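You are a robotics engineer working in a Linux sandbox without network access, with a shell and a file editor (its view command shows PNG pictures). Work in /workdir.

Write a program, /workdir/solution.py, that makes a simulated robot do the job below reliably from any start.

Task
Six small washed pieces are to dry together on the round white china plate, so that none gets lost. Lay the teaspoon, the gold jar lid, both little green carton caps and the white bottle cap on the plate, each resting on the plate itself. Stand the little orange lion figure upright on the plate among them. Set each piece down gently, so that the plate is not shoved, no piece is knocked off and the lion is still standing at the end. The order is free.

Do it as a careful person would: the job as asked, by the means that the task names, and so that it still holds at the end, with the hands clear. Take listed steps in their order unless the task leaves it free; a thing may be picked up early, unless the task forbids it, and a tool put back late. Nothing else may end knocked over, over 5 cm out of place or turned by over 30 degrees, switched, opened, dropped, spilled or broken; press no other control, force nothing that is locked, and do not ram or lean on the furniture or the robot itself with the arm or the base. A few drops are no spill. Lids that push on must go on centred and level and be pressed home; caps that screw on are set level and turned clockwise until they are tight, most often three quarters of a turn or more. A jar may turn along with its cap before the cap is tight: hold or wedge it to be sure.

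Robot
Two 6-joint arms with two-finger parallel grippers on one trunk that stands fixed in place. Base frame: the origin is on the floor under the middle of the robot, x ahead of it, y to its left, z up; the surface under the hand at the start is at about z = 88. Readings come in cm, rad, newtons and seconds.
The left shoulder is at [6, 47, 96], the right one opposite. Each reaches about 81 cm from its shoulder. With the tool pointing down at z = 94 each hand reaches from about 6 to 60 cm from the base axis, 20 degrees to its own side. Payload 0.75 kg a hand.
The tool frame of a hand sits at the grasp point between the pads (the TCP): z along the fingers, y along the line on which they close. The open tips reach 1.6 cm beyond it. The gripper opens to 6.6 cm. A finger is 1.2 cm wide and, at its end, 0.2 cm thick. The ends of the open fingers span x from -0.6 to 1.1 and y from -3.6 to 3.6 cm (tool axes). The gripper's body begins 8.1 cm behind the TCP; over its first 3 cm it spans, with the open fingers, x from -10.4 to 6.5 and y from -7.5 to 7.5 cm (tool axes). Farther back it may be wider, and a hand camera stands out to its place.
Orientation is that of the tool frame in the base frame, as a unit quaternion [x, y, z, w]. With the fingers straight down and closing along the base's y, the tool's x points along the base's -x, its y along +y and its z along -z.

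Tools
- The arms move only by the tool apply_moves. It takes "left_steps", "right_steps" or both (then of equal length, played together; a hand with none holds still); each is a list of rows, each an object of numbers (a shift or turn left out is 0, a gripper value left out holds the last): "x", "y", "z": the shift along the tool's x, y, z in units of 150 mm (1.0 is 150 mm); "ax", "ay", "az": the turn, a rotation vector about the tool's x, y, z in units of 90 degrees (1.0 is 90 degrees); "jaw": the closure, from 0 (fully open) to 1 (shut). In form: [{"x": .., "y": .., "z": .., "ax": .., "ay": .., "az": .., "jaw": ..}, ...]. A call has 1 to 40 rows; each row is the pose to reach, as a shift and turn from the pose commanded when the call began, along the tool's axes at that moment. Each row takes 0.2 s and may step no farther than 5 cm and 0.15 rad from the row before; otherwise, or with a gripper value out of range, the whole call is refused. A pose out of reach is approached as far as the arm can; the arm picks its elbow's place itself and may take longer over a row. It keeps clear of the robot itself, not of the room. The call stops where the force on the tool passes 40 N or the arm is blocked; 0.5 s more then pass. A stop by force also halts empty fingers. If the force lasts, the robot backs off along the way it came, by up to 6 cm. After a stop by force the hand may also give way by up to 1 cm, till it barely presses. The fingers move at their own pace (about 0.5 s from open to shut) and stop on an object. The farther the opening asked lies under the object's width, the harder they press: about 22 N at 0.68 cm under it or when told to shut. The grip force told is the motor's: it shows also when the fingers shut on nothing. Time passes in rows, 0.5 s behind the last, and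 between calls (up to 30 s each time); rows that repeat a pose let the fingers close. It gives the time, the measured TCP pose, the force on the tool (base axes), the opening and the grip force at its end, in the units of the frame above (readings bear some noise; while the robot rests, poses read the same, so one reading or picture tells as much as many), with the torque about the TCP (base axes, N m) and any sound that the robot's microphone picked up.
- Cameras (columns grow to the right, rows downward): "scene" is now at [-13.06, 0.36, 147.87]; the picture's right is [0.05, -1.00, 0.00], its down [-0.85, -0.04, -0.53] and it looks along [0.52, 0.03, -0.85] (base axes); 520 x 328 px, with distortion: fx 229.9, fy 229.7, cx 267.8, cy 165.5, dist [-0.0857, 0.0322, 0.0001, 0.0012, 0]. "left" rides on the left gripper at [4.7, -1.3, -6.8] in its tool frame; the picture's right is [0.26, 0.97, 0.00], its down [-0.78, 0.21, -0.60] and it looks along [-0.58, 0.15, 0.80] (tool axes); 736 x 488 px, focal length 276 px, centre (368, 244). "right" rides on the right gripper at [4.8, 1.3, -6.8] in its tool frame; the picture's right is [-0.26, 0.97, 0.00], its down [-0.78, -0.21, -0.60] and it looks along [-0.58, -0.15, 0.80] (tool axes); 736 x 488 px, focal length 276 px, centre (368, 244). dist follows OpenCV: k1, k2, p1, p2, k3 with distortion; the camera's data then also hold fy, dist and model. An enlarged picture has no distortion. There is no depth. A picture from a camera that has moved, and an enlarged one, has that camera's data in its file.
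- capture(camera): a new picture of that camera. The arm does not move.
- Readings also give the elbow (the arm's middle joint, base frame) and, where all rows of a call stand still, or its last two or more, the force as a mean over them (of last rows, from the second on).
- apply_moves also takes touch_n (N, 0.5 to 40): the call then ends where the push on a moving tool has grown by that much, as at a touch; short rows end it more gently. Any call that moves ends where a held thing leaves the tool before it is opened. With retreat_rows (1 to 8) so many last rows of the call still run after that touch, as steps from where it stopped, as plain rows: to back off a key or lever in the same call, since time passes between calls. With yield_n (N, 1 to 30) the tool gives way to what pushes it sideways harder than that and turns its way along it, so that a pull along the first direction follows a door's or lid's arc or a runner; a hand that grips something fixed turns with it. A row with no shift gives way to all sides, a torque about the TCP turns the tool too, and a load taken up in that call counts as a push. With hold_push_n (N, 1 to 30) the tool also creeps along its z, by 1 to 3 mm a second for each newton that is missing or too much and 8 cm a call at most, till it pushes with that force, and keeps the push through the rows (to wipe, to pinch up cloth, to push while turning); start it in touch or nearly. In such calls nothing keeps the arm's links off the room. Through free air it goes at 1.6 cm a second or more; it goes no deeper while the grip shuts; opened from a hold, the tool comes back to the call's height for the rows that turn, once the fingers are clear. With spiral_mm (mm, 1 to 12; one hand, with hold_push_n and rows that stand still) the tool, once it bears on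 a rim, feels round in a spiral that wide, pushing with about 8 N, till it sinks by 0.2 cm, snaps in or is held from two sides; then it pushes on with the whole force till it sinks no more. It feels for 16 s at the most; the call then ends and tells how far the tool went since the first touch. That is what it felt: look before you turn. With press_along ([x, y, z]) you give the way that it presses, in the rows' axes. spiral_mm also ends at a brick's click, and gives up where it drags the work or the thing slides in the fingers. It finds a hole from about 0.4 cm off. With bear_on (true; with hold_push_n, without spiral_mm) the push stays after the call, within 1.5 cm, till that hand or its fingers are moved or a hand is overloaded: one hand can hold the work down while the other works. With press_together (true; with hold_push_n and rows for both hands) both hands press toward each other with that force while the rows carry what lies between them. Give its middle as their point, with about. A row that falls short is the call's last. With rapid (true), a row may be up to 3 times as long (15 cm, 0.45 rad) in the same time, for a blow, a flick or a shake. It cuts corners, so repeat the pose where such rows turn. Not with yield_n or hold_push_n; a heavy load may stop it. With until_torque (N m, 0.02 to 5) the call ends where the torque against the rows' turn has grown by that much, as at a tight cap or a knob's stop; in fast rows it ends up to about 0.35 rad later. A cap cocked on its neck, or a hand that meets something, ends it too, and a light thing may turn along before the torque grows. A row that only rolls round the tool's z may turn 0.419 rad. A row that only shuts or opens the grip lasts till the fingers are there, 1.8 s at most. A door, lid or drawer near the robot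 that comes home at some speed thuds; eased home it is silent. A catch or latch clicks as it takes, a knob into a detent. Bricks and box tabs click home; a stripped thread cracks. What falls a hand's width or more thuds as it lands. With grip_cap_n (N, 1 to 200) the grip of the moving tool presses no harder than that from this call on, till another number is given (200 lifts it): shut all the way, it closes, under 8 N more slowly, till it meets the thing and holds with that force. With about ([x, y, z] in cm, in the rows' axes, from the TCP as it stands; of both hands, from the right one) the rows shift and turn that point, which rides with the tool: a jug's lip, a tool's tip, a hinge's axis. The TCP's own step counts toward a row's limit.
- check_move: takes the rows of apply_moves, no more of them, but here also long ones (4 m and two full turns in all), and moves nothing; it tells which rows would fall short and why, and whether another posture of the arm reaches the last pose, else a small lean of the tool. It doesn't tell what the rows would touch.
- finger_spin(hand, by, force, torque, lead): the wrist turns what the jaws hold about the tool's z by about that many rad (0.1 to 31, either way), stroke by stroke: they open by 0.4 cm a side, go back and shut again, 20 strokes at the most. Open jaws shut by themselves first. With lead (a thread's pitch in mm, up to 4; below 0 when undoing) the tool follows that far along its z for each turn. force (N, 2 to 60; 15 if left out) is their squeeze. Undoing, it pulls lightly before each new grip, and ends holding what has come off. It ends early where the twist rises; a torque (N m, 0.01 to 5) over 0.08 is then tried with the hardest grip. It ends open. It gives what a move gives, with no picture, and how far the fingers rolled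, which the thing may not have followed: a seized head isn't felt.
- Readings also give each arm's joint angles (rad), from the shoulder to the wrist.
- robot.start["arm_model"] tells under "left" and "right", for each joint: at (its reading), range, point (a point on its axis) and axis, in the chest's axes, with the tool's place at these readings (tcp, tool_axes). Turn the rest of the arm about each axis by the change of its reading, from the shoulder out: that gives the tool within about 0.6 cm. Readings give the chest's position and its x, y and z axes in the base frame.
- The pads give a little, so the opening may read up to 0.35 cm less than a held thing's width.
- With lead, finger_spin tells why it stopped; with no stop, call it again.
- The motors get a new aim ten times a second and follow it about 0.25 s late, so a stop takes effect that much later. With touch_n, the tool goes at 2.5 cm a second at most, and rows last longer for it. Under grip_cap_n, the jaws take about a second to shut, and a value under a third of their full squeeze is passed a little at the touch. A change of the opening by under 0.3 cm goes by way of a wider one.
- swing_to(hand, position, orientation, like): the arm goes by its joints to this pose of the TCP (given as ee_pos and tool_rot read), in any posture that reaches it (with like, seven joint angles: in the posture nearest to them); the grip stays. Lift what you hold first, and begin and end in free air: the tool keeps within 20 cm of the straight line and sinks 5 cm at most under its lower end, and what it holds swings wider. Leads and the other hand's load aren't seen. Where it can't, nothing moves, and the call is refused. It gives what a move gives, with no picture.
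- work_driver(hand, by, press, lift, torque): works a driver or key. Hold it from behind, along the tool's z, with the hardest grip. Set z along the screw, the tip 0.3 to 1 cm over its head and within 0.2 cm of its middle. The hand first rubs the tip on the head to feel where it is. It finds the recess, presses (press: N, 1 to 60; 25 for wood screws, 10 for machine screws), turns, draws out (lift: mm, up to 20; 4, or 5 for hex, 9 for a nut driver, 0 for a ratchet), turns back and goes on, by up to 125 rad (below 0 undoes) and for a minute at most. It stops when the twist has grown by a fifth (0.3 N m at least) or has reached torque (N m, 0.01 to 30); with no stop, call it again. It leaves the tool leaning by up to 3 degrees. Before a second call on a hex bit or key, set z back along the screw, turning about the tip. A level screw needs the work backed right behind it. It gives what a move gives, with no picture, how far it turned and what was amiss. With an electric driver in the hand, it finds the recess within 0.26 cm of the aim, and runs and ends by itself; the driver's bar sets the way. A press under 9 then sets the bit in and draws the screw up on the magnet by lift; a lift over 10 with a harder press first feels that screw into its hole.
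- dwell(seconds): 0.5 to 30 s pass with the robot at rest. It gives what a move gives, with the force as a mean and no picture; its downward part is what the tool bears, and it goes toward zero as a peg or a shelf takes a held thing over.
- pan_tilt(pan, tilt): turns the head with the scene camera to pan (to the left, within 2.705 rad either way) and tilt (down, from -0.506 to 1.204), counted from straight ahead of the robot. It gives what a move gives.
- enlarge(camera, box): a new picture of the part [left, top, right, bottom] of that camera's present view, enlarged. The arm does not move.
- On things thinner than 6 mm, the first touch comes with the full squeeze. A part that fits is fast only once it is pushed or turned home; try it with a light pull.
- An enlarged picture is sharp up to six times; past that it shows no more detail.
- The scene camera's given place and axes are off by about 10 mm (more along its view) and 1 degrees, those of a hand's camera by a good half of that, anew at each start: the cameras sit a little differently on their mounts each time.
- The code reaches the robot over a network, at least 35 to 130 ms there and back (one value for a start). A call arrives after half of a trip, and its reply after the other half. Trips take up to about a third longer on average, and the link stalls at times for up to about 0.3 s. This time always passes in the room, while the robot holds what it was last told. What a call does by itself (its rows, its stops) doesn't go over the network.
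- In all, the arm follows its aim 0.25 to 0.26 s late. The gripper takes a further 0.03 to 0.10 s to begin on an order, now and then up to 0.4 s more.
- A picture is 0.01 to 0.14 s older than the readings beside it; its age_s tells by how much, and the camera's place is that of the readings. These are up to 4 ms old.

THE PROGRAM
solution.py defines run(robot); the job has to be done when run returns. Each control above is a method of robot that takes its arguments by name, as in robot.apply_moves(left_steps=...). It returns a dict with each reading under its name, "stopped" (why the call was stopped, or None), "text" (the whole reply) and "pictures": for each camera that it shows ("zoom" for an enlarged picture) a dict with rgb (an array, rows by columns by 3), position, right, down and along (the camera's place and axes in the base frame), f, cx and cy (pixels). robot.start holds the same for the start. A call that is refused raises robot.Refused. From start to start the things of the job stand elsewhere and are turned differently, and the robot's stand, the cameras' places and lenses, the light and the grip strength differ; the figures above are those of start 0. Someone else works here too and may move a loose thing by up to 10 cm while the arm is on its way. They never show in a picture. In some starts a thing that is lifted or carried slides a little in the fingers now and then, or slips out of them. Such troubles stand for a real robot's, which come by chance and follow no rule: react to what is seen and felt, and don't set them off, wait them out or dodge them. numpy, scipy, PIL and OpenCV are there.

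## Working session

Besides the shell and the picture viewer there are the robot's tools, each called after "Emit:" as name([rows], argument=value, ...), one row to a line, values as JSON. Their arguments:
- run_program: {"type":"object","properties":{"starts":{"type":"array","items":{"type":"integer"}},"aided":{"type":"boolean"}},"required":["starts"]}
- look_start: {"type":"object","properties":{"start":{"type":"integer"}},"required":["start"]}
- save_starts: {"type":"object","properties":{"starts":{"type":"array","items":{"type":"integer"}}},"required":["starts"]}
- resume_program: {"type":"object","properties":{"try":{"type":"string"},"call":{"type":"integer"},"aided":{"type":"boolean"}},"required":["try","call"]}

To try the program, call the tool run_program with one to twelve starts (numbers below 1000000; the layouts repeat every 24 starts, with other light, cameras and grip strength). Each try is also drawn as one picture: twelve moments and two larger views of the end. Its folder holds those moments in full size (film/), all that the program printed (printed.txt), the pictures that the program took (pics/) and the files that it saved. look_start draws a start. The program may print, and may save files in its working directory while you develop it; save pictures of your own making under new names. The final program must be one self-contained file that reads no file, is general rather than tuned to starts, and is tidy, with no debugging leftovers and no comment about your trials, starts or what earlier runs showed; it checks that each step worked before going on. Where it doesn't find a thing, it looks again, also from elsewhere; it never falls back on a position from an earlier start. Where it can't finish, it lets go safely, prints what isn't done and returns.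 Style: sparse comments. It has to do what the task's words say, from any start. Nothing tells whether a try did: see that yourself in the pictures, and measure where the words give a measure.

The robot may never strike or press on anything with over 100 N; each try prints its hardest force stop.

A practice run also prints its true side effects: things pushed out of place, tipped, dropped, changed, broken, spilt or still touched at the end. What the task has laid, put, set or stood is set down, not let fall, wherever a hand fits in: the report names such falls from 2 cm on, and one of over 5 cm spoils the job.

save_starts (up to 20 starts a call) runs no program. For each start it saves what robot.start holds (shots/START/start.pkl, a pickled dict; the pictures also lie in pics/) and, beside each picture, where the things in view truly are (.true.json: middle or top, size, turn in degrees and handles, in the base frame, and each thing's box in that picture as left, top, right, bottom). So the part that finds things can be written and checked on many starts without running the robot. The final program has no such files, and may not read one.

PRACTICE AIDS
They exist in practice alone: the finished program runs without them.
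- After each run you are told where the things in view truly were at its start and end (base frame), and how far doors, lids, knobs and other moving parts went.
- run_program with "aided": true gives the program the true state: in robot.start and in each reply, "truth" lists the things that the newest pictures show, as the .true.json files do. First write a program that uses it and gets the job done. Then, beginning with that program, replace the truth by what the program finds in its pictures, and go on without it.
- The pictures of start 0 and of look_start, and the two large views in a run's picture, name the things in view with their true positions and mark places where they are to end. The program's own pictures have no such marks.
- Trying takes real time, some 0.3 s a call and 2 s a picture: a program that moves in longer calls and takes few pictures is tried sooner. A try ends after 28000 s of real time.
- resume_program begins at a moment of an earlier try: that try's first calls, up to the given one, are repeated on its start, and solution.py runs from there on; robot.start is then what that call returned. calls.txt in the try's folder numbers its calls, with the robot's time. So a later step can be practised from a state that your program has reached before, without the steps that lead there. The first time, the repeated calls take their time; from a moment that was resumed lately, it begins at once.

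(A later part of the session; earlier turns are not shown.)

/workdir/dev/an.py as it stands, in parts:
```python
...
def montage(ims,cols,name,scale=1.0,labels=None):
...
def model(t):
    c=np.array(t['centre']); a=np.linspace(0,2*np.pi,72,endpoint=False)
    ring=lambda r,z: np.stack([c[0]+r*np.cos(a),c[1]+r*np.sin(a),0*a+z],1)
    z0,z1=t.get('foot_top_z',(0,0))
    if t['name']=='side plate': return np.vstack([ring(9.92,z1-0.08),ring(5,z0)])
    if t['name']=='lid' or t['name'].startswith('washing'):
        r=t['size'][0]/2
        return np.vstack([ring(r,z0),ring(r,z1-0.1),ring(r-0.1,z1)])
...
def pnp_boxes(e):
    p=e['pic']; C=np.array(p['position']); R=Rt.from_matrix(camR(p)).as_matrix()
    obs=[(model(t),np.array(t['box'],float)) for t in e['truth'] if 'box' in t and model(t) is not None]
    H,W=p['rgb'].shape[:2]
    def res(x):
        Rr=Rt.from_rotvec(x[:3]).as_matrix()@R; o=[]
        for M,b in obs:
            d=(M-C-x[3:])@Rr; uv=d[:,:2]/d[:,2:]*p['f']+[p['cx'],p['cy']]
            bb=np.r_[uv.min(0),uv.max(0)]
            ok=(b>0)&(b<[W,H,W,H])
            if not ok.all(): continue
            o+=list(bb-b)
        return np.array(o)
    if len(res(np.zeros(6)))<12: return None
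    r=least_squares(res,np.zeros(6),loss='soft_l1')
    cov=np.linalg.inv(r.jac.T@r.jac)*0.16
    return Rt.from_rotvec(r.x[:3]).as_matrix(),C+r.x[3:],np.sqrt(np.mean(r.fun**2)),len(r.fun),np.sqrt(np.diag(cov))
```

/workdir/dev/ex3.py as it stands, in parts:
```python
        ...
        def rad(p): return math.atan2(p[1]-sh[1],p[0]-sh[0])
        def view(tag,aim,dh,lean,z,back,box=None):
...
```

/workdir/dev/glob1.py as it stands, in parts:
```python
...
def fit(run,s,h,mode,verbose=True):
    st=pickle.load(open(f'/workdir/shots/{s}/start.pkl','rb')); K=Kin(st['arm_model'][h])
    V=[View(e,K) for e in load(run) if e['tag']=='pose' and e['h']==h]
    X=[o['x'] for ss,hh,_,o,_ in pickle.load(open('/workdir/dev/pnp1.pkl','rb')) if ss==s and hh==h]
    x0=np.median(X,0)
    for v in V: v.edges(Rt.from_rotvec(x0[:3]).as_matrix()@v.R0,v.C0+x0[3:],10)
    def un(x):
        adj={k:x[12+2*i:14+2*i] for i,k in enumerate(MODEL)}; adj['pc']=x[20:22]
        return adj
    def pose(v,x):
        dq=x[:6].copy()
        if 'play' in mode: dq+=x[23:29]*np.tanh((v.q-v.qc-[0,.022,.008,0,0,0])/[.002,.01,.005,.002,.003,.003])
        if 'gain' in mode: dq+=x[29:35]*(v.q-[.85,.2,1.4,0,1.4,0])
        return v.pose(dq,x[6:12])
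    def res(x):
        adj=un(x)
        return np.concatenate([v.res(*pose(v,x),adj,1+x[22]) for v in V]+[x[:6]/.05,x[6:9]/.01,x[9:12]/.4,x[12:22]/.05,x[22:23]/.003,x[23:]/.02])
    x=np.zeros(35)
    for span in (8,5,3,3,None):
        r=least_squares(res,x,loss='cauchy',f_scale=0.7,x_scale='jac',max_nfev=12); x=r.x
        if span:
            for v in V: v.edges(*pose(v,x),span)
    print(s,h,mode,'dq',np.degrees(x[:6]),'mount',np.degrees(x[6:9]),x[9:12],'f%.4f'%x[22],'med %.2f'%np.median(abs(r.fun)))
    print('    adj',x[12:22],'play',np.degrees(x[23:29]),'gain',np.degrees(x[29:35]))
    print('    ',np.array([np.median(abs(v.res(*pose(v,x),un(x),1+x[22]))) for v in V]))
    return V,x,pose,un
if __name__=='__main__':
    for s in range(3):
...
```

```bash
mkdir -p /workdir/src; cd /workdir/src; cat > a_geom.py <<'E'
"""Lay five small pieces on a plate and stand a lion figure among them.

The head camera surveys the counter, each arm is calibrated against what lies there, and the
hand cameras guide every grasp and every set-down. Lengths are in cm, angles in rad.
"""
import itertools
from dataclasses import dataclass, field

import cv2
import numpy as np
from scipy.optimize import least_squares
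from scipy.spatial.transform import Rotation

COUNTER = 88.0
UP = np.array([0.0, 0.0, 1.0])
JOINTS = [0, 1, 3, 4, 5, 6]


def rot(v):
    return cv2.Rodrigues(np.asarray(v, float))[0]


def rotvec(R):
    return Rotation.from_matrix(R).as_rotvec()


def tool(heading, lean=0.0):
    """Fingers down, closing across `heading`, their tips swung towards it by `lean`."""
    return rot(heading * UP) @ rot([0, -lean, 0]) @ np.diag([-1.0, 1.0, -1.0])


def wrap(angle):
    return (angle + np.pi) % (2 * np.pi) - np.pi


def bearing(v):
    return np.arctan2(v[1], v[0])


def flat(angle):
    return np.array([np.cos(angle), np.sin(angle), 0.0])


def apart(a, b):
    return np.hypot(a[0] - b[0], a[1] - b[1])


def lathe(profile, n=48):
    a = np.linspace(0, 2 * np.pi, n, endpoint=False)
    return np.vstack([np.c_[r * np.cos(a), r * np.sin(a), np.full(n, z)] for r, z in profile])


class Chain:
    """Kinematics of one arm."""

    def __init__(self, model, chest):
        self.at = np.array(model["at"])[JOINTS]
        self.range = np.array(model["range"])[JOINTS]
        self.points = np.array(model["point"])[JOINTS] + chest
        axes = np.array(model["axis"])[JOINTS]
        self.axes = axes / np.linalg.norm(axes, axis=1, keepdims=True)
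        self.tcp = np.array(model["tcp"]) + chest
        self.frame = Rotation.from_matrix(np.array(model["tool_axes"]).T).as_matrix()
        self.shoulder = self.points[1]

    def forward(self, q):
        """Tool position and frame, and each joint's axis and a point on it."""
        R, t, axes, points = np.eye(3), np.zeros(3), [], []
        for axis, point, turn in zip(self.axes, self.points, q - self.at):
            axes.append(R @ axis)
            points.append(R @ point + t)
            Q = rot(axis * turn)
            t, R = t + R @ (point - Q @ point), R @ Q
        return R @ self.tcp + t, R @ self.frame, np.array(axes), np.array(points)

    def inverse(self, p, R, q):
        """Joint angles near q for a tool pose, or None."""
        for _ in range(25):
            p0, R0, axes, points = self.forward(q)
            error = np.r_[p - p0, rotvec(R @ R0.T)]
            if np.abs(error).max() < 1e-5:
                return q
            step = np.linalg.lstsq(np.c_[np.cross(axes, p0 - points), axes].T, error, rcond=1e-5)[0]
            q = q + step * min(1.0, 0.4 / np.abs(step).max())
        return None
E
cat > b_cam.py <<'E'


def camera_frame(picture):
    axes = np.stack([picture["right"], picture["down"], picture["along"]], 1)
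    return np.array(picture["position"], float), Rotation.from_matrix(axes).as_matrix()


class HeadEye:
    """The head camera; x is the turn and the shift of its mount."""
    spread = np.array([0.015] * 3 + [1.0] * 3)

    def __init__(self):
        self.x = np.zeros(6)

    def place(self, shot):
        C, R = shot.given
        return C + R @ self.x[3:], R @ rot(self.x[:3])

    def slopes(self, shot, X, g):
        """How residuals with gradient g at the points X change with x."""
        return -np.c_[np.cross(X - shot.C, g) @ shot.R, g @ shot.R]


class HandEye:
    """A hand camera and the true geometry of its arm; x is the turn and the shift of the
    mount, the offset of each joint, its give under gravity, and the shift of the arm's base."""
    spread = np.array([0.012] * 3 + [0.5] * 3 + [0.02] * 3 + [0.07] * 3 + [0.01] * 6 + [0.1] * 3)

    def __init__(self, chain, picture, q):
        self.chain = chain
        self.x = np.zeros(21)
        p, R = chain.forward(q)[:2]
        C, Rc = camera_frame(picture)
        self.given = R.T @ (C - p), R.T @ Rc

    def load(self, q):
        p, R, axes, points = self.chain.forward(q)
        return np.cross(axes, p - 11 * R[:, 2] - points)[:, 2] / [1, 50, 30, 10, 10, 10]

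    def bend(self, q):
        return self.x[6:12] + self.x[12:18] * self.load(q)

    def tool(self, q):
        p, R = self.chain.forward(q + self.bend(q))[:2]
        return p + self.x[18:], R

    def joints(self, p, R, near):
        q = self.chain.inverse(p - self.x[18:], R, near)
        return None if q is None else q - self.bend(q - self.bend(q))

    def place(self, shot):
        p, R = shot.hand = self.tool(shot.q)
        C, Rc = self.given
        return p + R @ (C + Rc @ self.x[3:6]), R @ Rc @ rot(self.x[:3])

    def slopes(self, shot, X, g):
        axes, points = self.chain.forward(shot.q + self.bend(shot.q))[2:]
        joints = np.cross(X, g) @ axes.T - g @ np.cross(axes, points).T
        return -np.c_[np.cross(X - shot.C, g) @ shot.R, g @ shot.R, joints, joints * self.load(shot.q), g]


def finger(side, gap, top):
    """Corners of one finger in the tool frame, from its tip back to z = top."""
    return np.array([[x + slope * back, side * (gap / 2 + y + thick * back), 1.6 - back]
                     for back in (0.0, 1.6 - top)
                     for x, slope in ((FINGER[0], FINGER[1]), (FINGER[2], FINGER[3]))
                     for y, thick in ((FINGER[6], FINGER[7]), (FINGER[4], FINGER[5]))])


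FINGER = [-0.6, -0.35, 0.6, 0.35, 0.2, 0.4, 0, 0]


class Shot:
    """A white-balanced picture together with the camera's corrected place."""

    def __init__(self, picture, eye, q=None, gap=None):
        rgb = cv2.GaussianBlur(np.asarray(picture["rgb"], np.float32), (0, 0), 0.6)
        pixels = rgb[::4, ::4].reshape(-1, 3)
        low = pixels.min(1)
        self.rgb = rgb / np.median(pixels[low >= np.percentile(low, 70)], 0).clip(20)
        self.size = np.array(rgb.shape[1::-1])
        self.f, self.centre = picture["f"], np.array([picture["cx"], picture["cy"]]) - 0.5
        self.eye, self.q, self.gap, self.given = eye, q, gap, camera_frame(picture)
        self.update()
        self.mask_fingers()

    def update(self):
        self.C, self.R = self.eye.place(self)

    def fingers(self, top):
        p, R = self.hand
        return [p + finger(side, self.gap, top) @ R.T for side in (-1, 1)]

    def mask_fingers(self):
        hidden = np.zeros(self.rgb.shape[:2], np.uint8)
        for corners in self.fingers(-4.2) if self.q is not None else []:
            hull = cv2.convexHull(self.project(corners).astype(np.int32))
            cv2.fillConvexPoly(hidden, hull, 1)
        self.hidden = cv2.dilate(hidden, np.ones((7, 7), np.uint8))

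    def depth(self, X):
        return (X - self.C) @ self.R[:, 2]

    def project(self, X):
        d = (X - self.C) @ self.R
        return self.centre + self.f * d[..., :2] / np.maximum(d[..., 2:], 0.3)

    def ground(self, uv, z):
        ray = self.R @ np.r_[(uv - self.centre) / self.f, 1.0]
        return self.C + ray * (z - self.C[2]) / min(ray[2], -1e-3)

    def sample(self, image, uv, outside=0.0):
        uv = uv.astype(np.float32)
        return cv2.remap(image, uv[..., 0], uv[..., 1], cv2.INTER_LINEAR, borderValue=outside)

    def shows(self, uv):
        return self.sample(self.hidden, uv, 1) == 0

    def top_view(self, low, high, z, step):
        """The picture laid on the plane at z: pixels, where they are valid, and their places."""
        x, y = np.meshgrid(np.arange(low[0], high[0], step), np.arange(low[1], high[1], step))
        X = np.dstack([x, y, np.full_like(x, z)])
        uv = self.project(X)
        return self.sample(self.rgb, uv), self.shows(uv) & (self.depth(X) > 1), X

    def outline(self, parts):
        """Points along the silhouette of convex parts, and its outward normals in the picture."""
        points, normals, hulls = [], [], []
        for part in parts:
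            if self.depth(part).min() < 1.0:
                continue
            uv = self.project(part)
            ring = cv2.convexHull(uv.astype(np.float32), returnPoints=False).ravel()
            side = np.roll(uv[ring], -1, 0) - uv[ring]
            length = np.linalg.norm(side, axis=1) + 1e-9
            ends = np.cumsum(length)
            along = np.linspace(0, ends[-1], int(np.clip(ends[-1] / 3, 12, 160)), endpoint=False)
            i = np.searchsorted(ends, along)
            share = ((ends[i] - along) / length[i])[:, None]
            points.append(share * part[ring][i] + (1 - share) * part[np.roll(ring, -1)][i])
            normal = side[:, ::-1] * [1, -1] / length[:, None]
            normals.append(normal[i])
            hulls.append((normal, (normal * uv[ring]).sum(1)))
        if not points:
            return np.zeros((0, 3)), np.zeros((0, 2))
        owner = np.repeat(np.arange(len(points)), [len(p) for p in points])
        points, normals = np.vstack(points), np.vstack(normals)
        uv, keep = self.project(points), np.ones(len(points), bool)
        for k, (normal, offset) in enumerate(hulls):
            keep &= (owner == k) | ((uv @ normal.T - offset).max(1) > 0.5)
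        return points[keep], normals[keep]

    def edges(self, X, normals, channel, span, least=0.03, masked=True):
        """Search along the normals for the steepest drop of a colour channel.
        Gives the points with an edge, its pixel and normal, and how many points were in view."""
        if not len(X):
            return X, normals, normals, 0
        steps = np.arange(-span - 1, span + 1.1, 0.5)
        uv = self.project(X)
        line = uv[:, None] + steps[:, None] * normals[:, None]
        seen = ((line > 0) & (line < self.size - 1)).all((1, 2))
        if masked:
            seen &= self.shows(uv[:, None] + np.array([-2, 0, 2])[:, None] * normals[:, None]).all(1)
        value = self.sample(self.rgb, line) @ np.asarray(channel, float)
        drop = value[:, :-3] - value[:, 3:]
        if masked:
            drop *= self.shows(line)[:, :-3] & self.shows(line)[:, 3:]
        j = drop.argmax(1)
        i = np.flatnonzero(seen & (j > 0) & (j < drop.shape[1] - 1) & (drop.max(1) > least))
        a, b, c = (drop[i, j[i] + k] for k in (-1, 0, 1))
        shift = steps[j[i]] + 0.75 + 0.25 * (a - c) / (a - 2 * b + c - 1e-9)
        return X[i], uv[i] + shift[:, None] * normals[i], normals[i], int(seen.sum())

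    def misfit(self, X, pixels, normals):
        """Distances of projected points from their edges, and the gradient by the points."""
        d = (X - self.C) @ self.R
        across = (normals * d[:, :2]).sum(1) / d[:, 2]
        g = np.c_[normals, -across] * (self.f / d[:, 2:]) @ self.R.T
        return ((self.project(X) - pixels) * normals).sum(1), g
E
cd ../dev; cat > lib.py <<'E'
import glob,pickle,json,sys,time
for _f in sorted(glob.glob('/workdir/src/[a-z]_*.py')): exec(compile(open(_f).read(),_f,'exec'))
from an import load,montage
np.set_printoptions(precision=2,suppress=True,linewidth=200)
def show(shot,pts=(),col=(255,0,0),im=None):
    im=np.clip(shot.rgb*200,0,255).astype(np.uint8) if im is None else im
    for u in pts:
        if abs(u).max()<3000: cv2.circle(im,(int(round(u[0])),int(round(u[1]))),0,col,-1)
    return im
def kind_of(t):
    n=t['name']
    return {'side plate':'plate','washing-up liquid cap':'white','teaspoon':'spoon','lion straw topper':'lion','kitchen roll':'roll','spray bottle':'bottle'}.get(n) or (('gold' if t['size'][0]>5 else 'green') if n=='lid' else None)
E
cat > t2.py <<'E'
from lib import *
L=load('007_start7'); st=pickle.load(open('/workdir/shots/7/start.pkl','rb'))
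ims=[]
for i in (13,31):
    e=L[i];h=e['h']; q=np.array(e['read'][h+'_joint angles'])[JOINTS]
    eye=HandEye(Chain(st['arm_model'][h],np.array([0,0,96.])),e['pic'],q)
    s=Shot(e['pic'],eye,q,6.6)
    X,n=s.outline(s.fingers(-4.2)); im=show(s,s.project(X)); show(s,s.project(X)+4*n,(0,0,255),im); ims.append(im)
montage(ims,2,'m1.png')
E
python t2.py
```

```text
(no output)
```

View /workdir/m1.png

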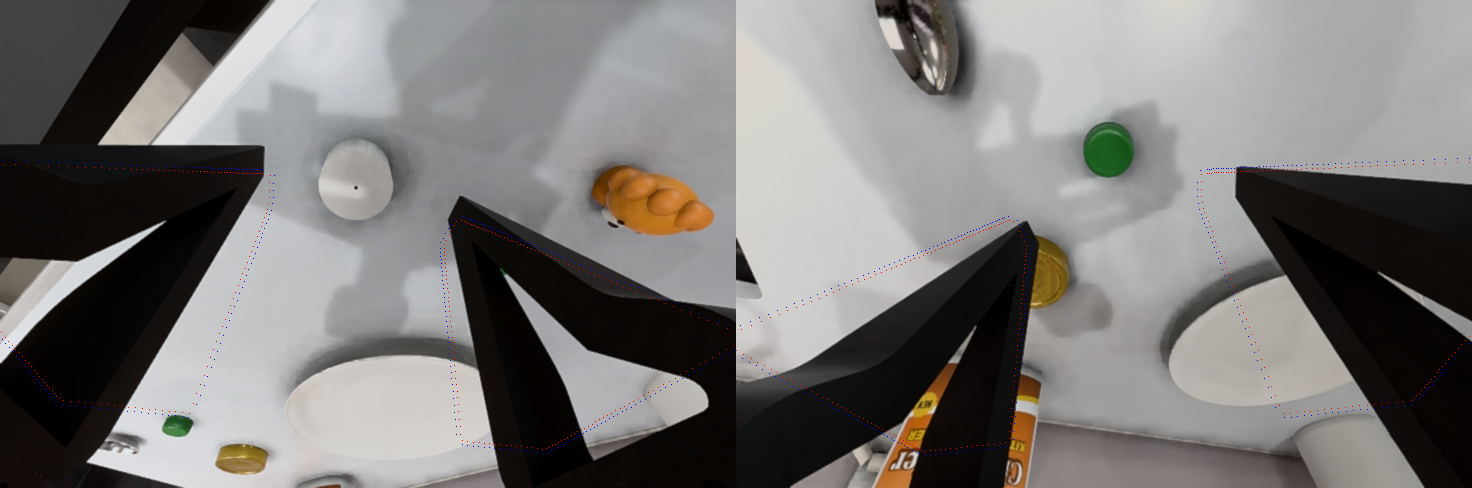

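```bash
cd /workdir/src; sed -i 's/self.fingers(-4.2) if/self.fingers(-6.0) if/' b_cam.py; cd ../dev; cat > t2.py <<'E'
from lib import *
PROF={'plate':[(9.95,1.9)],'green':[(1.35,0),(1.35,0.95),(1.2,1.1)],'gold':[(3.05,0),(3.05,1.25),(2.9,1.4)],'white':[(1.7,1.8)]}
CH={'plate':[1/3]*3,'white':[1/3]*3,'green':[-1,2,-1],'gold':[.7,.7,-1.4]}
def darkmask(s):
    m=(s.rgb.max(2)<0.2).astype(np.uint8); m=cv2.morphologyEx(m,cv2.MORPH_OPEN,np.ones((5,5))); s.hidden=cv2.dilate(m,np.ones((9,9),np.uint8))
def get(s,h,tags=('pose','lion','spoon')):
    L=load(f'007_start{s}'); st=pickle.load(open(f'/workdir/shots/{s}/start.pkl','rb'))
    E=[e for e in L if e['h']==h and e['tag'] in tags]
    Q=[np.array(e['read'][h+'_joint angles'])[JOINTS] for e in E]
    eye=HandEye(Chain(st['arm_model'][h],np.array([0,0,96.])),E[0]['pic'],Q[0])
    S=[Shot(e['pic'],eye,q,6.6) for e,q in zip(E,Q)]
    for x,e in zip(S,E): darkmask(x); x.tag=e['tag']
    return eye,S,L[0]['truth']
def solve(eye,S,obs,sig,spread,its=4):
    for _ in range(its):
        A=[];b=[]
        for s,o in zip(S,obs):
            if not len(o[0]): continue
            r,g=s.misfit(*o); w=1/np.sqrt(1+(r/sig)**2)/2
            A.append(eye.slopes(s,o[0],g)*w[:,None]); b.append(r*w)
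        A=np.vstack(A+[np.diag(1/spread)]); b=np.concatenate(b+[eye.x/spread])
        eye.x-=np.linalg.lstsq(A,b,rcond=None)[0]
        for s in S: s.update()
def calib(s,h,flex=True):
    eye,S,T=get(s,h); T=[(kind_of(t),np.r_[t['centre'][:2],88]) for t in T if kind_of(t) in PROF]
    spread=eye.spread.copy()
    if not flex: spread[12:18]=1e-6
    obs=[]
    for x in S:
        m=(x.rgb@np.array([-1,2,-1.])>0.35)&(x.rgb[...,0]<x.rgb[...,1]*.7); m2=(x.rgb@np.array([.7,.7,-1.4])>0.35)&(x.rgb[...,1]>x.rgb[...,0]*.68)&~m
        X=[];P=[];N=[]
        for k,c in T:
            if k not in('green','gold'): continue
            n,lab,stt,cen=cv2.connectedComponentsWithStats((m if k=='green' else m2).astype(np.uint8))
            c=c+[0,0,.6]; uv=x.project(c); a=(x.f/x.depth(c))**2*(5 if k=='green' else 22)
            ok=[i for i in range(1,n) if .5*a<stt[i,4]<2*a and np.linalg.norm(cen[i]-uv)<70]
            if ok: X+=[c,c];P+=[cen[ok[0]]]*2;N+=[[1,0],[0,1.]]
        obs.append((np.array(X),np.array(P),np.array(N)))
    solve(eye,S,obs,20,spread); solve(eye,S,obs,3,spread)
    for span in(10,6,3,2,2):
        obs=[]
        for x in S:
            o=[x.edges(*x.outline([lathe(PROF[k])+c]),CH[k],span)[:3] for k,c in T]
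            obs.append([np.vstack(v) for v in zip(*o)])
        solve(eye,S,obs,span/4,spread)
    med=[np.median(abs(x.misfit(*o)[0])) for x,o in zip(S,obs)]
    print(s,h,'mount',np.degrees(eye.x[:3]),eye.x[3:6],'off',np.degrees(eye.x[6:12]),'flex',np.degrees(eye.x[12:18]),eye.x[18:]); print('   ',np.array(med))
    return eye,S,T
if __name__=='__main__':
    out={}
    for s in(7,9,12,19):
        for h in('left','right'):
            calib(s,h,False); out[s,h]=calib(s,h)[0].x
    pickle.dump(out,open('cal7.pkl','wb'))
E
time python t2.py
```

```text
7 left mount [ 0.17  0.12 -0.05] [-0.01  0.66  0.18] off [ 0.17 -0.08  0.42  0.04 -0.82  3.59] flex [0. 0. 0. 0. 0. 0.] [ 0.09  0.07 -0.03]
    [0.28 0.4  0.85 0.6  0.26 1.   0.51 0.81 0.28 0.54 0.27 0.48 0.46 0.49  nan]
7 left mount [ 0.16  0.12 -0.04] [-0.01  0.71  0.1 ] off [ 0.17  0.07  0.58  0.03 -0.81  3.57] flex [ 0.    0.    0.28  0.23 -0.03 -0.  ] [ 0.06  0.1  -0.05]
    [0.27 0.41 0.78 0.6  0.25 0.9  0.58 0.89 0.22 0.62 0.3  0.48 0.5  0.43  nan]
7 right mount [-0.03  0.09  0.22] [-0.76 -0.23  0.71] off [ 0.08 -0.01  0.26  0.6  -1.54  0.84] flex [-0. -0.  0. -0.  0. -0.] [-0.28 -0.13  0.08]
    [0.42 0.52 0.92 0.18 0.88 0.56 0.37 0.85 0.58 1.02 0.74 0.43 0.82 0.54]
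7 right mount [0.03 0.21 0.33] [-0.83 -0.12  0.57] off [ 0.07 -0.35  1.14  0.59 -1.49  0.78] flex [-0.   -0.31  0.67  0.22  0.27  0.  ] [-0.17 -0.02 -0.  ]
    [0.62 0.54 0.71 0.24 0.5  0.61 0.4  0.72 0.56 0.95 0.9  0.37 1.27 0.38]
9 left mount [0.13 0.08 0.09] [-0.19 -0.06  0.09] off [ 0.5  -0.13  0.08 -0.68 -1.72  0.85] flex [-0.  0.  0. -0.  0. -0.] [-0.38  0.04  0.01]
    [0.35 0.23 0.74 0.34 0.34 0.36 0.74 0.73 0.38 0.57 0.95 0.44 0.54 0.73  nan]
9 left mount [-0.01  0.06  0.1 ] [-0.19 -0.13  0.09] off [ 0.52 -0.15  0.15 -0.66 -1.62  0.89] flex [ 0.    0.1  -0.02 -0.35  0.12 -0.  ] [-0.28  0.    0.04]
    [0.34 0.25 0.87 0.33 0.3  0.21 0.37 0.69 0.42 0.69 0.88 0.53 0.51 0.58  nan]
9 right mount [-0.36  0.12 -0.01] [ 0.22 -0.4   0.06] off [ 0.52 -0.    0.23 -1.66 -0.67 -2.06] flex [-0. -0.  0.  0.  0.  0.] [-0.07  0.11  0.08]
    [0.48 0.41 0.63 0.49 0.59 0.79 0.89 0.75 1.11 0.53 0.8  0.3  0.86 0.73]
9 right mount [-0.36  0.24  0.1 ] [ 0.17 -0.31 -0.02] off [ 0.45 -0.03  0.75 -1.59 -0.88 -2.18] flex [0.   0.03 0.16 0.15 0.47 0.  ] [-0.07  0.18  0.07]
    [0.27 0.4  0.59 0.32 0.47 1.05 0.8  0.57 1.21 0.6  0.88 0.83 0.96 0.42]
12 left mount [-0.25  0.47  0.47] [ 0.08 -0.28 -1.78] off [-0.54 -0.33  0.41  2.37 -2.14 -2.17] flex [ 0. -0.  0. -0.  0.  0.] [-0.41  0.14  0.12]
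    [0.32 0.31 0.73 0.29 0.42 0.75 0.46 0.79 0.42 1.01 0.51 0.59 0.71 0.43 0.91]
12 left mount [-0.29  0.49  0.45] [ 0.09 -0.28 -1.81] off [-0.5  -0.74  0.75  2.34 -2.11 -2.17] flex [-0.   -0.21  0.08 -0.12  0.21  0.  ] [-0.29  0.04  0.06]
    [0.36 0.29 0.86 0.38 0.37 0.57 0.37 0.85 0.47 0.85 0.56 0.7  0.54 0.61 1.17]
12 right mount [-0.46  0.06 -0.07] [ 0.72  0.5  -0.49] off [ 0.92  0.14  0.21 -2.61 -0.49  0.8 ] flex [ 0. -0. -0.  0. -0. -0.] [0.   0.17 0.12]
    [0.71 0.42 0.93 0.7  0.67 0.42 0.54 0.69 0.59 1.18 0.43 0.81 0.41 0.27]
12 right mount [-0.24 -0.03 -0.16] [ 0.77  0.61 -0.49] off [ 0.87 -0.13  0.58 -2.58 -0.69  0.78] flex [-0.   -0.29  0.31  0.28 -0.27 -0.  ] [-0.08  0.12  0.12]
    [0.81 0.31 1.   0.67 0.68 0.77 0.47 0.51 0.59 1.06 0.41 0.96 0.72 0.96]
19 left mount [0.1  0.08 0.05] [0.06 0.21 0.04] off [-0.57 -0.25  0.42  1.31  0.61 -0.72] flex [ 0.  0. -0.  0. -0.  0.] [ 0.27 -0.08  0.09]
    [0.59 0.76 0.54 0.43 0.69 0.5  0.88 1.01 0.33 1.05 0.57 0.42 0.65 0.74 0.98]
19 left mount [0.14 0.07 0.03] [0.06 0.2  0.09] off [-0.55  0.06 -0.43  1.32  0.54 -0.74] flex [-0.    0.24 -0.79  0.03  0.27  0.  ] [ 0.22 -0.02  0.16]
    [0.7  0.8  0.59 0.42 0.45 0.5  0.87 0.9  0.41 0.89 0.48 0.48 0.68 0.55 0.64]
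19 right mount [-0.75 -0.85 -0.77] [ 0.53  0.03 -0.62] off [ 0.43  0.01  0.07 -0.15 -1.77 -0.1 ] flex [ 0. -0.  0. -0.  0. -0.] [-0.3  -0.26 -0.02]
    [0.41 0.35 0.96 0.39 0.4  1.06 0.89 0.84 0.63 0.87 0.96 0.79 0.77 0.79]
19 right mount [-0.88 -0.75 -0.67] [ 0.47  0.01 -0.7 ] off [ 0.43 -0.29  0.57 -0.14 -1.5  -0.07] flex [ 0.   -0.05  0.18 -0.48  0.3  -0.  ] [-0.12 -0.06 -0.  ]
    [0.54 0.51 1.05 0.25 0.59 0.4  0.66 0.53 1.16 0.53 0.86 0.76 0.66 0.31]
numpy/_core/fromnumeric.py:3860: RuntimeWarning: Mean of empty slice.
  return _methods._mean(a, axis=axis, dtype=dtype,
numpy/_core/_methods.py:144: RuntimeWarning: invalid value encountered in scalar divide
  ret = ret.dtype.type(ret / rcount)

real	0m14.613s
user	0m21.431s
sys	0m0.615s
```

```bash
cd /workdir/dev; cat > t3.py <<'E'
import t2
from t2 import *
g0=t2.get
def get(s,h):
    eye,S,T=g0(s,h); A=[];B=[];Rs=[]
    for x in S:
        p,R=eye.chain.forward(x.q)[:2]; A.append(np.c_[R,np.eye(3)]); B.append(x.given[0]-p); Rs.append(R.T@x.given[1])
    m=np.linalg.lstsq(np.vstack(A),np.hstack(B),rcond=None)[0]; Rm=Rotation.from_matrix(Rs).mean().as_matrix()
    eye.given=m[:3],Rm
    for x in S:
        R=x.given[1]@Rm.T; x.q=eye.chain.inverse(x.given[0]-m[3:]-R@m[:3],R,x.q); x.update()
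    return eye,S,T
t2.get=get
if __name__=='__main__':
  for s in(7,9,12,19):
    for h in('left','right'): calib(s,h)
E
python t3.py 2>/dev/null
```

```text
7 left mount [ 0.08  0.   -0.17] [0.21 0.66 0.02] off [ 0.07  0.16  0.6   0.03 -0.82  3.31] flex [ 0.   -0.03  0.27  0.17  0.09 -0.  ] [ 0.03 -0.05  0.08]
    [0.25 0.24 0.55 0.33 0.24 0.79 0.22 0.42 0.22 0.35 0.27 0.36 0.47 0.32  nan]
7 right mount [0.04 0.2  0.36] [-0.88 -0.13  0.54] off [-0.02 -0.45  0.64  0.75 -1.3   0.9 ] flex [-0.   -0.35  0.21 -0.2   0.21 -0.  ] [-0.16 -0.   -0.02]
    [0.61 0.55 0.48 0.26 0.19 0.31 0.58 0.6  0.43 0.91 0.82 0.72 0.99 0.66]
9 left mount [-0.01 -0.02  0.04] [-0.25 -0.15  0.05] off [ 0.58 -0.35  0.09 -0.8  -1.61  0.78] flex [ 0.   -0.23 -0.09 -0.45 -0.1  -0.  ] [-0.29 -0.02  0.05]
    [0.51 0.3  0.29 0.32 0.53 0.4  0.3  0.74 0.36 0.72 0.5  1.12 0.45 0.79  nan]
9 right mount [-0.32  0.12 -0.  ] [ 0.16 -0.31  0.01] off [ 0.37  0.03  0.54 -1.45 -0.71 -2.22] flex [ 0.    0.17  0.12 -0.02  0.06  0.  ] [-0.07  0.23  0.08]
    [0.5  0.3  0.58 0.28 0.3  0.92 0.72 0.48 0.97 1.15 0.65 0.37 0.52 0.66]
12 left mount [-0.2   0.46  0.42] [ 0.01 -0.2  -1.82] off [-0.49 -0.94  0.82  2.32 -2.25 -2.14] flex [ 0.   -0.36  0.02 -0.26  0.19 -0.  ] [-0.3   0.09  0.12]
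    [0.22 0.3  0.27 0.53 0.35 0.26 0.42 0.56 0.63 0.44 0.54 0.68 0.49 0.61 0.32]
12 right mount [-0.41 -0.25 -0.32] [ 0.85  0.7  -0.48] off [ 1.   -0.2   0.3  -2.61 -0.41  0.91] flex [-0.   -0.25  0.2  -0.26 -0.33  0.  ] [0.01 0.15 0.03]
    [0.35 0.36 0.93 0.35 0.52 0.4  0.63 0.4  0.45 0.49 0.59 0.5  0.73 0.62]
19 left mount [0.07 0.25 0.26] [-0.07  0.2  -0.14] off [-0.61  0.03  0.19  1.44  0.48 -0.71] flex [ 0.    0.07 -0.1  -0.02  0.1   0.  ] [0.23 0.02 0.17]
    [0.23 0.57 0.41 0.4  0.36 0.78 0.42 0.34 0.38 0.47 0.39 0.44 0.41 0.51 0.25]
19 right mount [-0.77 -0.65 -0.59] [ 0.38  0.09 -0.77] off [ 0.38 -0.45  0.82 -0.24 -1.53 -0.16] flex [-0.   -0.17  0.37 -0.32  0.23  0.  ] [-0.13  0.01  0.02]
    [0.75 0.62 0.68 0.28 0.33 0.31 0.48 0.38 0.58 0.81 0.74 1.27 0.69 0.29]
```

```bash
cd /workdir/dev; cat > t4.py <<'E'
import t2,t3
from t2 import *
cv2.setNumThreads(1)
def sdist(s,parts,P):
    out=[]
    for part in parts:
        uv=s.project(part); ring=cv2.convexHull(uv.astype(np.float32),returnPoints=False).ravel()
        side=np.roll(uv[ring],-1,0)-uv[ring]; L=np.linalg.norm(side,axis=1); ok=L>1e-3
        n=(side[:,::-1]*[1,-1]/(L[:,None]+1e-12))[ok]
        out.append((P@n.T-(n*uv[ring][ok]).sum(1)).max(1))
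    return -np.min(out,0)
P0={'plate':[9.95,1.95,9.95,1.8],'green':[1.35,1.35,.9,1.2,1.1],'gold':[3.05,3.05,1.2,2.9,1.4],'white':[1.7,1.8],'finger':[-0.6,-0.35,0.6,0.35,0.2,0.4,0,0]}
PS={'plate':[.1]*4,'green':[.1,.1,.1,.1,.03],'gold':[.1,.1,.1,.1,.03],'white':[.1,.1],'finger':[.02,.1,.02,.1,.05,.1,.1,.002]}
def parts(k,p,s,c):
    if k=='finger':
        FINGER[:]=p; return s.fingers(-2.5)
    prof={'plate':lambda:[(p[0],p[1]),(p[2],p[3])],'white':lambda:[(p[0],p[1])]}.get(k,lambda:[(p[0],0),(p[1],p[2]),(p[3],p[4])])()
    return [lathe(prof)+c]
if __name__=='__main__':
    D=[calib(s,h) for s in(7,9,12,19) for h in('left','right')]
    P={k:np.array(v,float) for k,v in P0.items()}; off={}; n=0
    for k in P: off[k]=n; n+=len(P[k])
    NS=n; N=NS+8*21+8; dpl=np.zeros((4,2))
    for it,(span,fspan) in enumerate([(3,14),(3,10),(2,6),(2,3),(2,2),(2,2)]):
        H=np.zeros((N,N));B=np.zeros(N); stat={k:[] for k in P}
        for d,(eye,S,T) in enumerate(D):
            for iv,s in enumerate(S):
                for k,c in T+([('finger',None)] if iv%2==0 else []):
                    if k=='plate': c=c+np.r_[dpl[d//2],0]
                    pr=parts(k,P[k],s,c); X,nn=s.outline(pr)
                    if k=='finger':
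                        ok=(X-s.hand[0])@s.hand[1][:,2]>-1.0; X,px,nn,_=s.edges(X[ok],nn[ok],[-1/3]*3,fspan,0.15,False)
                    else: X,px,nn,_=s.edges(X,nn,CH[k],span)
                    if len(X)<5: continue
                    r,g=s.misfit(X,px,nn); J=np.zeros((len(r),N)); Je=eye.slopes(s,X,g)
                    if k=='finger': Je[:,6:]=0
                    J[:,NS+21*d:NS+21*d+21]=Je
                    if k=='plate': J[:,NS+168+2*(d//2):][:,:2]=g[:,:2]
                    r0=sdist(s,pr,px)
                    for j in range(len(P[k])):
                        p=P[k].copy(); p[j]+=1e-3; J[:,off[k]+j]=(sdist(s,parts(k,p,s,c),px)-r0)/1e-3
                    w=1/(1+(r/((fspan if k=='finger' else span)/4))**2)/4
                    H+=J.T@(J*w[:,None]); B+=J.T@(r*w); stat[k].append(r)
        x=np.concatenate([P[k]-P0[k] for k in P]+[e.x for e,_,_ in D]+[dpl.ravel()]); sp=np.concatenate([PS[k] for k in P]+[HandEye.spread]*8+[[.03]*8])
        dx=-np.linalg.solve(H+np.diag(sp**-2),B+x/sp**2)
        for k in P: P[k]+=dx[off[k]:off[k]+len(P[k])]
        for d,(eye,S,T) in enumerate(D):
            eye.x+=dx[NS+21*d:NS+21*d+21]
            for s in S: s.update()
        dpl+=dx[-8:].reshape(4,2)
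        print({k:round(float(np.median(abs(np.concatenate(v)))),2) for k,v in stat.items()})
    np.set_printoptions(precision=3)
    print(P); np.set_printoptions(precision=2)
    for eye,S,T in D: print('mount',np.degrees(eye.x[:3]),eye.x[3:6],'off',np.degrees(eye.x[6:12]),'flex',np.degrees(eye.x[12:18]),eye.x[18:])
    pickle.dump([e.x for e,_,_ in D],open('cal7.pkl','wb'))
E
time python t4.py 2>/dev/null | tail -15
```

```text
{'plate': 0.53, 'green': 1.08, 'gold': 1.17, 'white': 0.28, 'finger': 4.68}
{'plate': 0.35, 'green': 0.5, 'gold': 0.57, 'white': 0.31, 'finger': 0.62}
{'plate': 0.32, 'green': 0.39, 'gold': 0.4, 'white': 0.29, 'finger': 0.19}
{'plate': 0.32, 'green': 0.37, 'gold': 0.4, 'white': 0.28, 'finger': 0.18}
{'plate': 0.31, 'green': 0.37, 'gold': 0.39, 'white': 0.29, 'finger': 0.18}
{'plate': 0.31, 'green': 0.36, 'gold': 0.38, 'white': 0.29, 'finger': 0.17}
{'plate': array([9.965, 1.983, 9.967, 1.931]), 'green': array([1.298, 1.261, 0.923, 1.087, 1.07 ]), 'gold': array([2.959, 2.919, 1.269, 2.724, 1.352]), 'white': array([1.693, 1.764]), 'finger': array([-0.408, -0.154,  0.7  ,  0.209,  0.24 ,  0.408,  0.1  ,  0.004])}
mount [ 0.28 -0.12  0.08] [0.2  0.84 0.01] off [ 0.08 -0.19  0.62  0.03 -1.08  3.57] flex [ 0.   -0.19  0.12  0.27  0.13 -0.  ] [-0.05  0.05 -0.12]
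mount [ 0.13 -0.04  0.81] [-0.89 -0.1   0.55] off [-0.14 -0.06 -0.02  0.78 -1.41  0.08] flex [ 0.   -0.02 -0.14  0.1   0.43  0.  ] [-0.35 -0.11 -0.18]
mount [ 0.02  0.21 -0.61] [-0.21 -0.   -0.07] off [ 0.34 -0.05 -0.3  -0.78 -1.76 -0.09] flex [ 0.    0.08 -0.41 -0.02  0.44 -0.  ] [-0.49 -0.06 -0.15]
mount [-0.35  0.27  0.16] [ 0.1  -0.16 -0.07] off [ 0.51  0.12  0.5  -1.46 -0.74 -2.34] flex [ 0.    0.2   0.13  0.24  0.24 -0.  ] [ 0.    0.07 -0.08]
mount [-0.08  0.49  0.44] [-0.02 -0.01 -1.95] off [-0.57 -0.67  0.46  2.37 -2.39 -2.26] flex [ 0.   -0.06 -0.22  0.14  0.57 -0.  ] [-0.45  0.17 -0.18]
mount [-0.31 -0.09  0.15] [ 0.72  0.9  -0.66] off [ 0.92  0.34 -0.25 -2.59 -0.31  0.57] flex [ 0.    0.1  -0.11  0.3   0.33  0.  ] [-0.08  0.11 -0.15]
mount [0.03 0.15 0.39] [-0.07  0.24 -0.19] off [-0.53 -0.04 -0.17  1.41  0.45 -0.45] flex [ 0.    0.16 -0.46  0.21  0.38  0.  ] [ 0.22  0.08 -0.06]
mount [-0.61 -0.47 -0.61] [ 0.29  0.27 -0.82] off [ 0.24 -0.01  0.21 -0.28 -1.69 -0.39] flex [0.   0.06 0.08 0.18 0.42 0.  ] [-0.4  -0.06 -0.18]
real	0m17.797s
user	0m28.208s
sys	0m0.814s
```

```bash
cd /workdir/dev; cat > t5.py <<'E'
import t2,t3
from t2 import *
X7=pickle.load(open('cal7.pkl','rb'))
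def data(s,h):
    eye,S,T=t2.get(s,h); eye.x=X7[2*(7,9,12,19).index(s)+(h=='right')].copy()
    for x in S: x.update()
    return eye,S,T
def crop(s,c,half,pts=(),k=4):
    u=np.round(s.project(c)).astype(int); im=show(s); im=cv2.copyMakeBorder(im,400,400,400,400,0)
    im=cv2.resize(im[u[1]-half+400:u[1]+half+400,u[0]-half+400:u[0]+half+400],None,fx=k,fy=k,interpolation=cv2.INTER_CUBIC)
    for p in pts: cv2.circle(im,tuple(np.round((p-u+half+.5)*k-.5).astype(int).tolist()),1,(255,0,0),-1)
    return im
if __name__=='__main__':
  ims=[]
  for s_ in (7,12):
    eye,S,T=data(s_,'right'); c=[np.r_[t['centre'][:2],88] for t in T if kind_of(t)=='gold'][0]
    for i in (3,8,9):
        s=S[i]; X,n=s.outline([lathe([(3.05,0),(3.05,1.2),(2.85,1.4)])+c]); ims.append(crop(s,c+[0,0,.7],70,s.project(X),3))
  montage(ims,3,'m1.png')
E
python t5.py
```

```text
(no output)
```

View /workdir/m1.png

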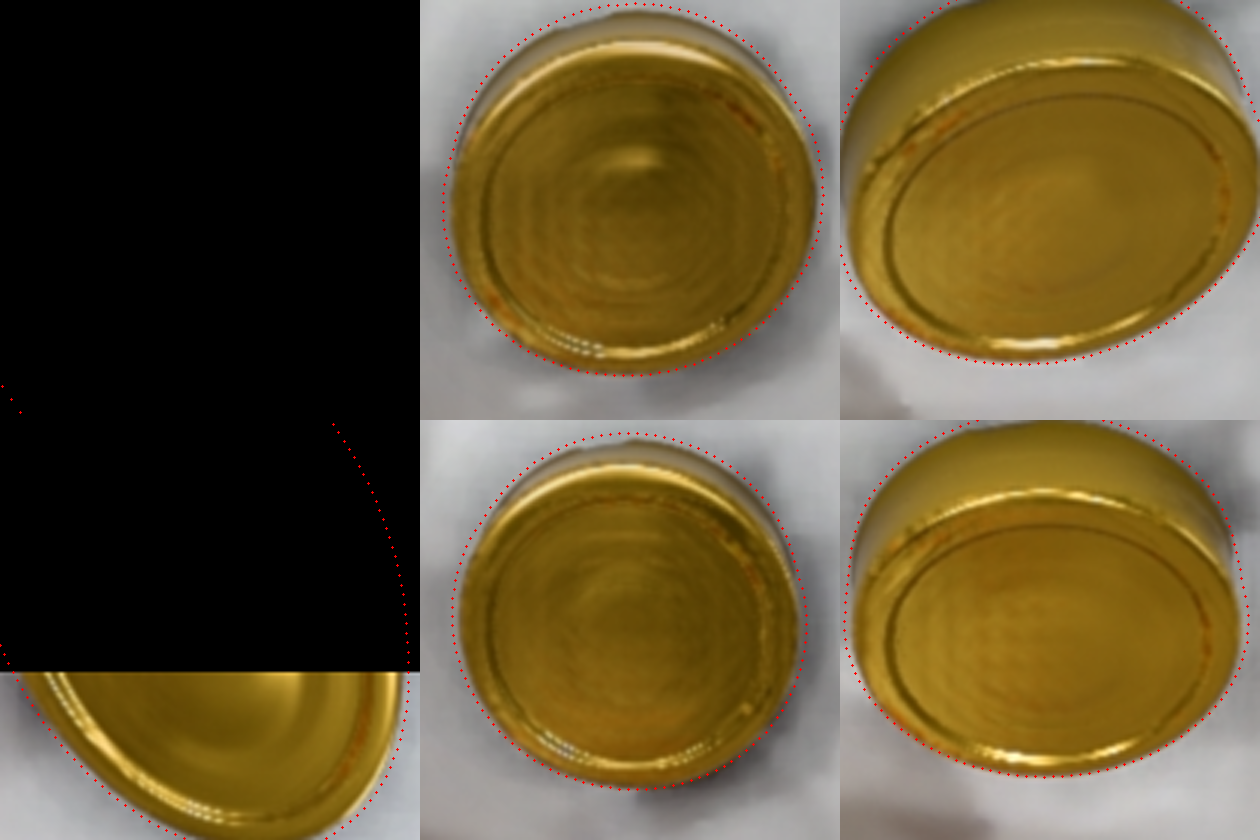

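```bash
cd /workdir/dev; sed -i 's/^FINGER = .*/FINGER = [-0.41, -0.154, 0.70, 0.209, 0.24, 0.408, 0.1, 0.0]/' ../src/b_cam.py; cat > t6.py <<'E'
from t5 import *
from t4 import sdist
def ball(n=150):
    k=np.arange(n)+.5; z=1-2*k/n; a=k*2.39996; r=np.sqrt(1-z*z); return np.c_[r*np.cos(a),r*np.sin(a),z]
B=ball(400)
def lion(p,n=7):
    rf,hf,a,b,c,zc,rs,ra,rc,ys,zs,ang=p[:12]
    parts=[lathe([(rf,0),(rf,hf)]),B*[a,b,c]+[0,0,zc]]
    for t in np.linspace(-ang,ang,n): parts.append(B*rs+[ra*np.sin(t),ys,zs+rc*np.cos(t)])
    return parts
V=[]
for s_ in(7,9,12,19):
    eye,S,T=data(s_,'left'); t=[t for t in T if kind_of(t)=='lion'][0]
    Z=[e for e in load(f'007_start{s_}') if e['tag']=='lion zoom']
    for s,e in zip([s for s in S if s.tag=='lion'],Z):
        z=Shot(e['pic'],eye,s.q,6.6); 
        V.append((s,np.r_[t['centre'][:2],88],np.radians(t['yaw'])))
p=np.array([.9,1.5,1.45,1.05,1.35,2.35,.45,1.4,1.3,.15,2.35,1.9]); p0=p.copy()
def placed(p,v,d): return [x@rot(UP*v[2]).T+v[1]+np.r_[d,0] for x in lion(p)]
d=np.zeros((4,2))
for span in (10,6,4,3,2):
    O=[v[0].edges(*v[0].outline(placed(p,v,d[i//4])),[1,0,-1],span,0.08)[1] for i,v in enumerate(V)]
    def res(x): return np.concatenate([sdist(v[0],placed(x,v,x[12:].reshape(4,2)[i//4]),O[i]) for i,v in enumerate(V) if len(O[i])]+[(x[:12]-p0)*3,x[12:]*5])
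    r=least_squares(res,np.r_[p,d.ravel()],loss='cauchy',f_scale=span/4,max_nfev=5,diff_step=None); p=r.x[:12]; d=r.x[12:].reshape(4,2)
    print(p,d.ravel(),np.median(abs(r.fun)))
montage([crop(v[0],v[1]+[0,0,2],70,v[0].project(v[0].outline(placed(p,v,d[i//4]))[0]),2) for i,v in enumerate(V)],4,'m1.png')
E
time python t6.py
```

```text
[1.01 1.5  1.62 1.33 1.42 2.5  0.61 1.34 1.27 0.27 2.24 1.99] [-0.   -0.01  0.01 -0.06  0.   -0.   -0.03  0.01] 1.0193632669906236
[1.01 1.5  1.61 1.26 1.44 2.41 0.61 1.36 1.37 0.3  2.3  2.13] [-0.01  0.02  0.01 -0.04 -0.   -0.01 -0.02  0.  ] 0.39174747591779635
[1.01 1.5  1.62 1.27 1.59 2.33 0.57 1.42 1.43 0.31 2.28 2.09] [-0.01  0.02  0.01 -0.03  0.   -0.01 -0.01  0.  ] 0.3655884708010433
[1.01 1.5  1.62 1.27 1.57 2.33 0.57 1.42 1.43 0.31 2.28 2.09] [-0.01  0.01  0.01 -0.03 -0.   -0.01 -0.02  0.  ] 0.3654817388776337
[1.01 1.5  1.62 1.27 1.56 2.33 0.57 1.42 1.43 0.32 2.28 2.09] [-0.01  0.01  0.01 -0.03 -0.   -0.01 -0.02  0.01] 0.35244029269179467
real	0m13.491s
user	0m14.879s
sys	0m0.304s
```

View /workdir/m1.png

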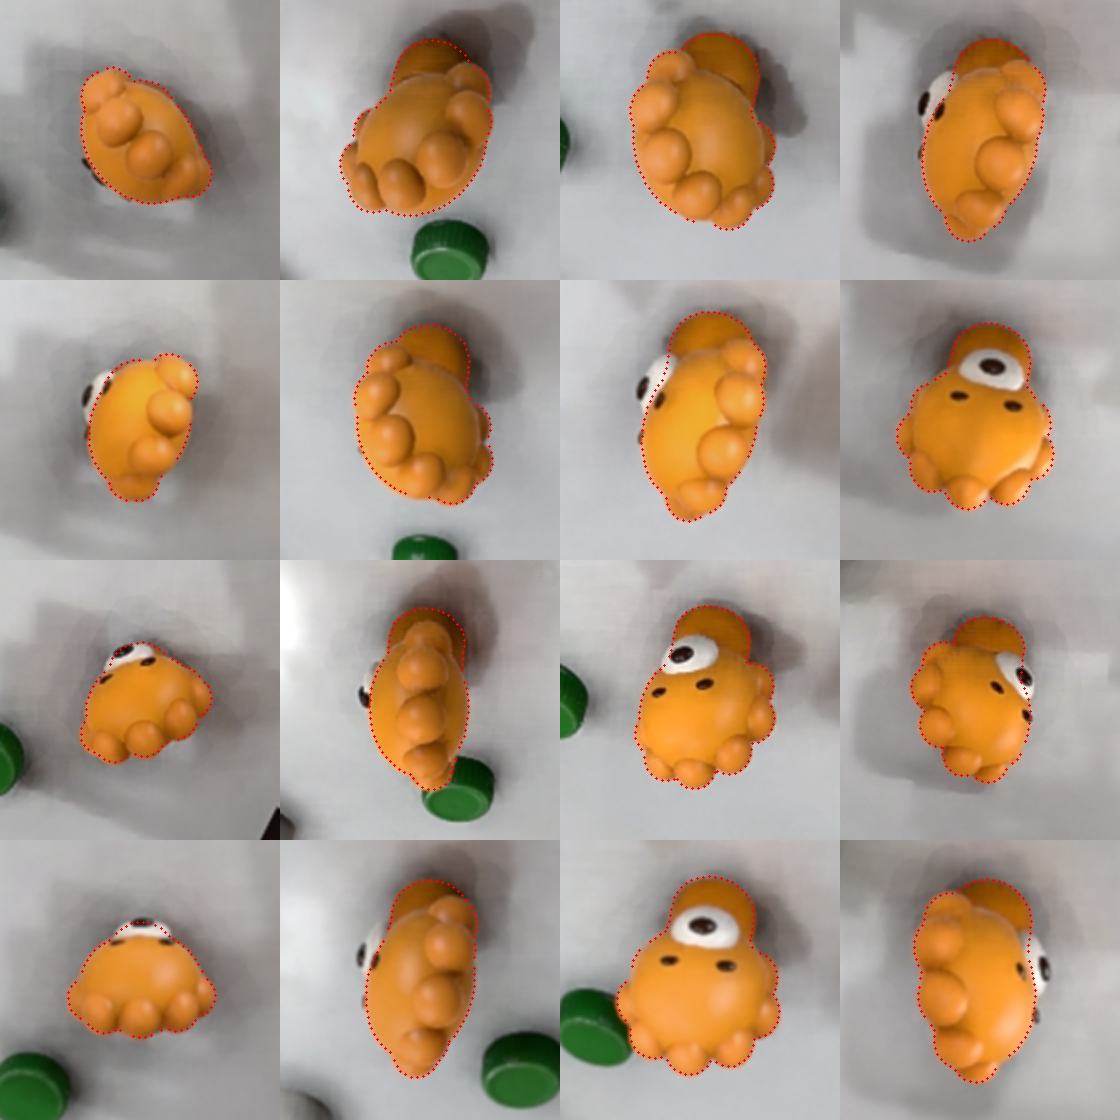

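```bash
cd /workdir/dev; cat > t7.py <<'E'
from t5 import *
def spoon():
    st=[(-7,.5,.15),(-5,.42,.7),(-2,.3,1.0),(1,.2,1.1),(2.6,.22,.8)]
    parts=[np.array([[x,sg*w,z+dz] for x,w,z in st[i:i+2] for sg in(-1,1) for dz in(-.1,.1)]) for i in range(len(st)-1)]
    a=np.linspace(0,2*np.pi,24,endpoint=False)
    parts.append(np.vstack([np.c_[4.75+2.25*np.cos(a),1.45*np.sin(a),0*a+.7],[[4.75,0,0]]]))
    return parts
ims=[]
for s_ in(7,9,12,19):
    eye,S,T=data(s_,'right'); t=[t for t in T if kind_of(t)=='spoon'][0]; c=np.r_[t['centre'][:2],88]; R=rot(UP*np.radians(t['yaw']))
    for s in [s for s in S if s.tag=='spoon']:
        X,n=s.outline([p@R.T+c for p in spoon()]); ims.append(crop(s,c,140,s.project(X)[::3],1.5))
montage(ims,4,'m1.png')
E
time python t7.py
```

```text
real	0m3.629s
user	0m3.570s
sys	0m0.244s
```

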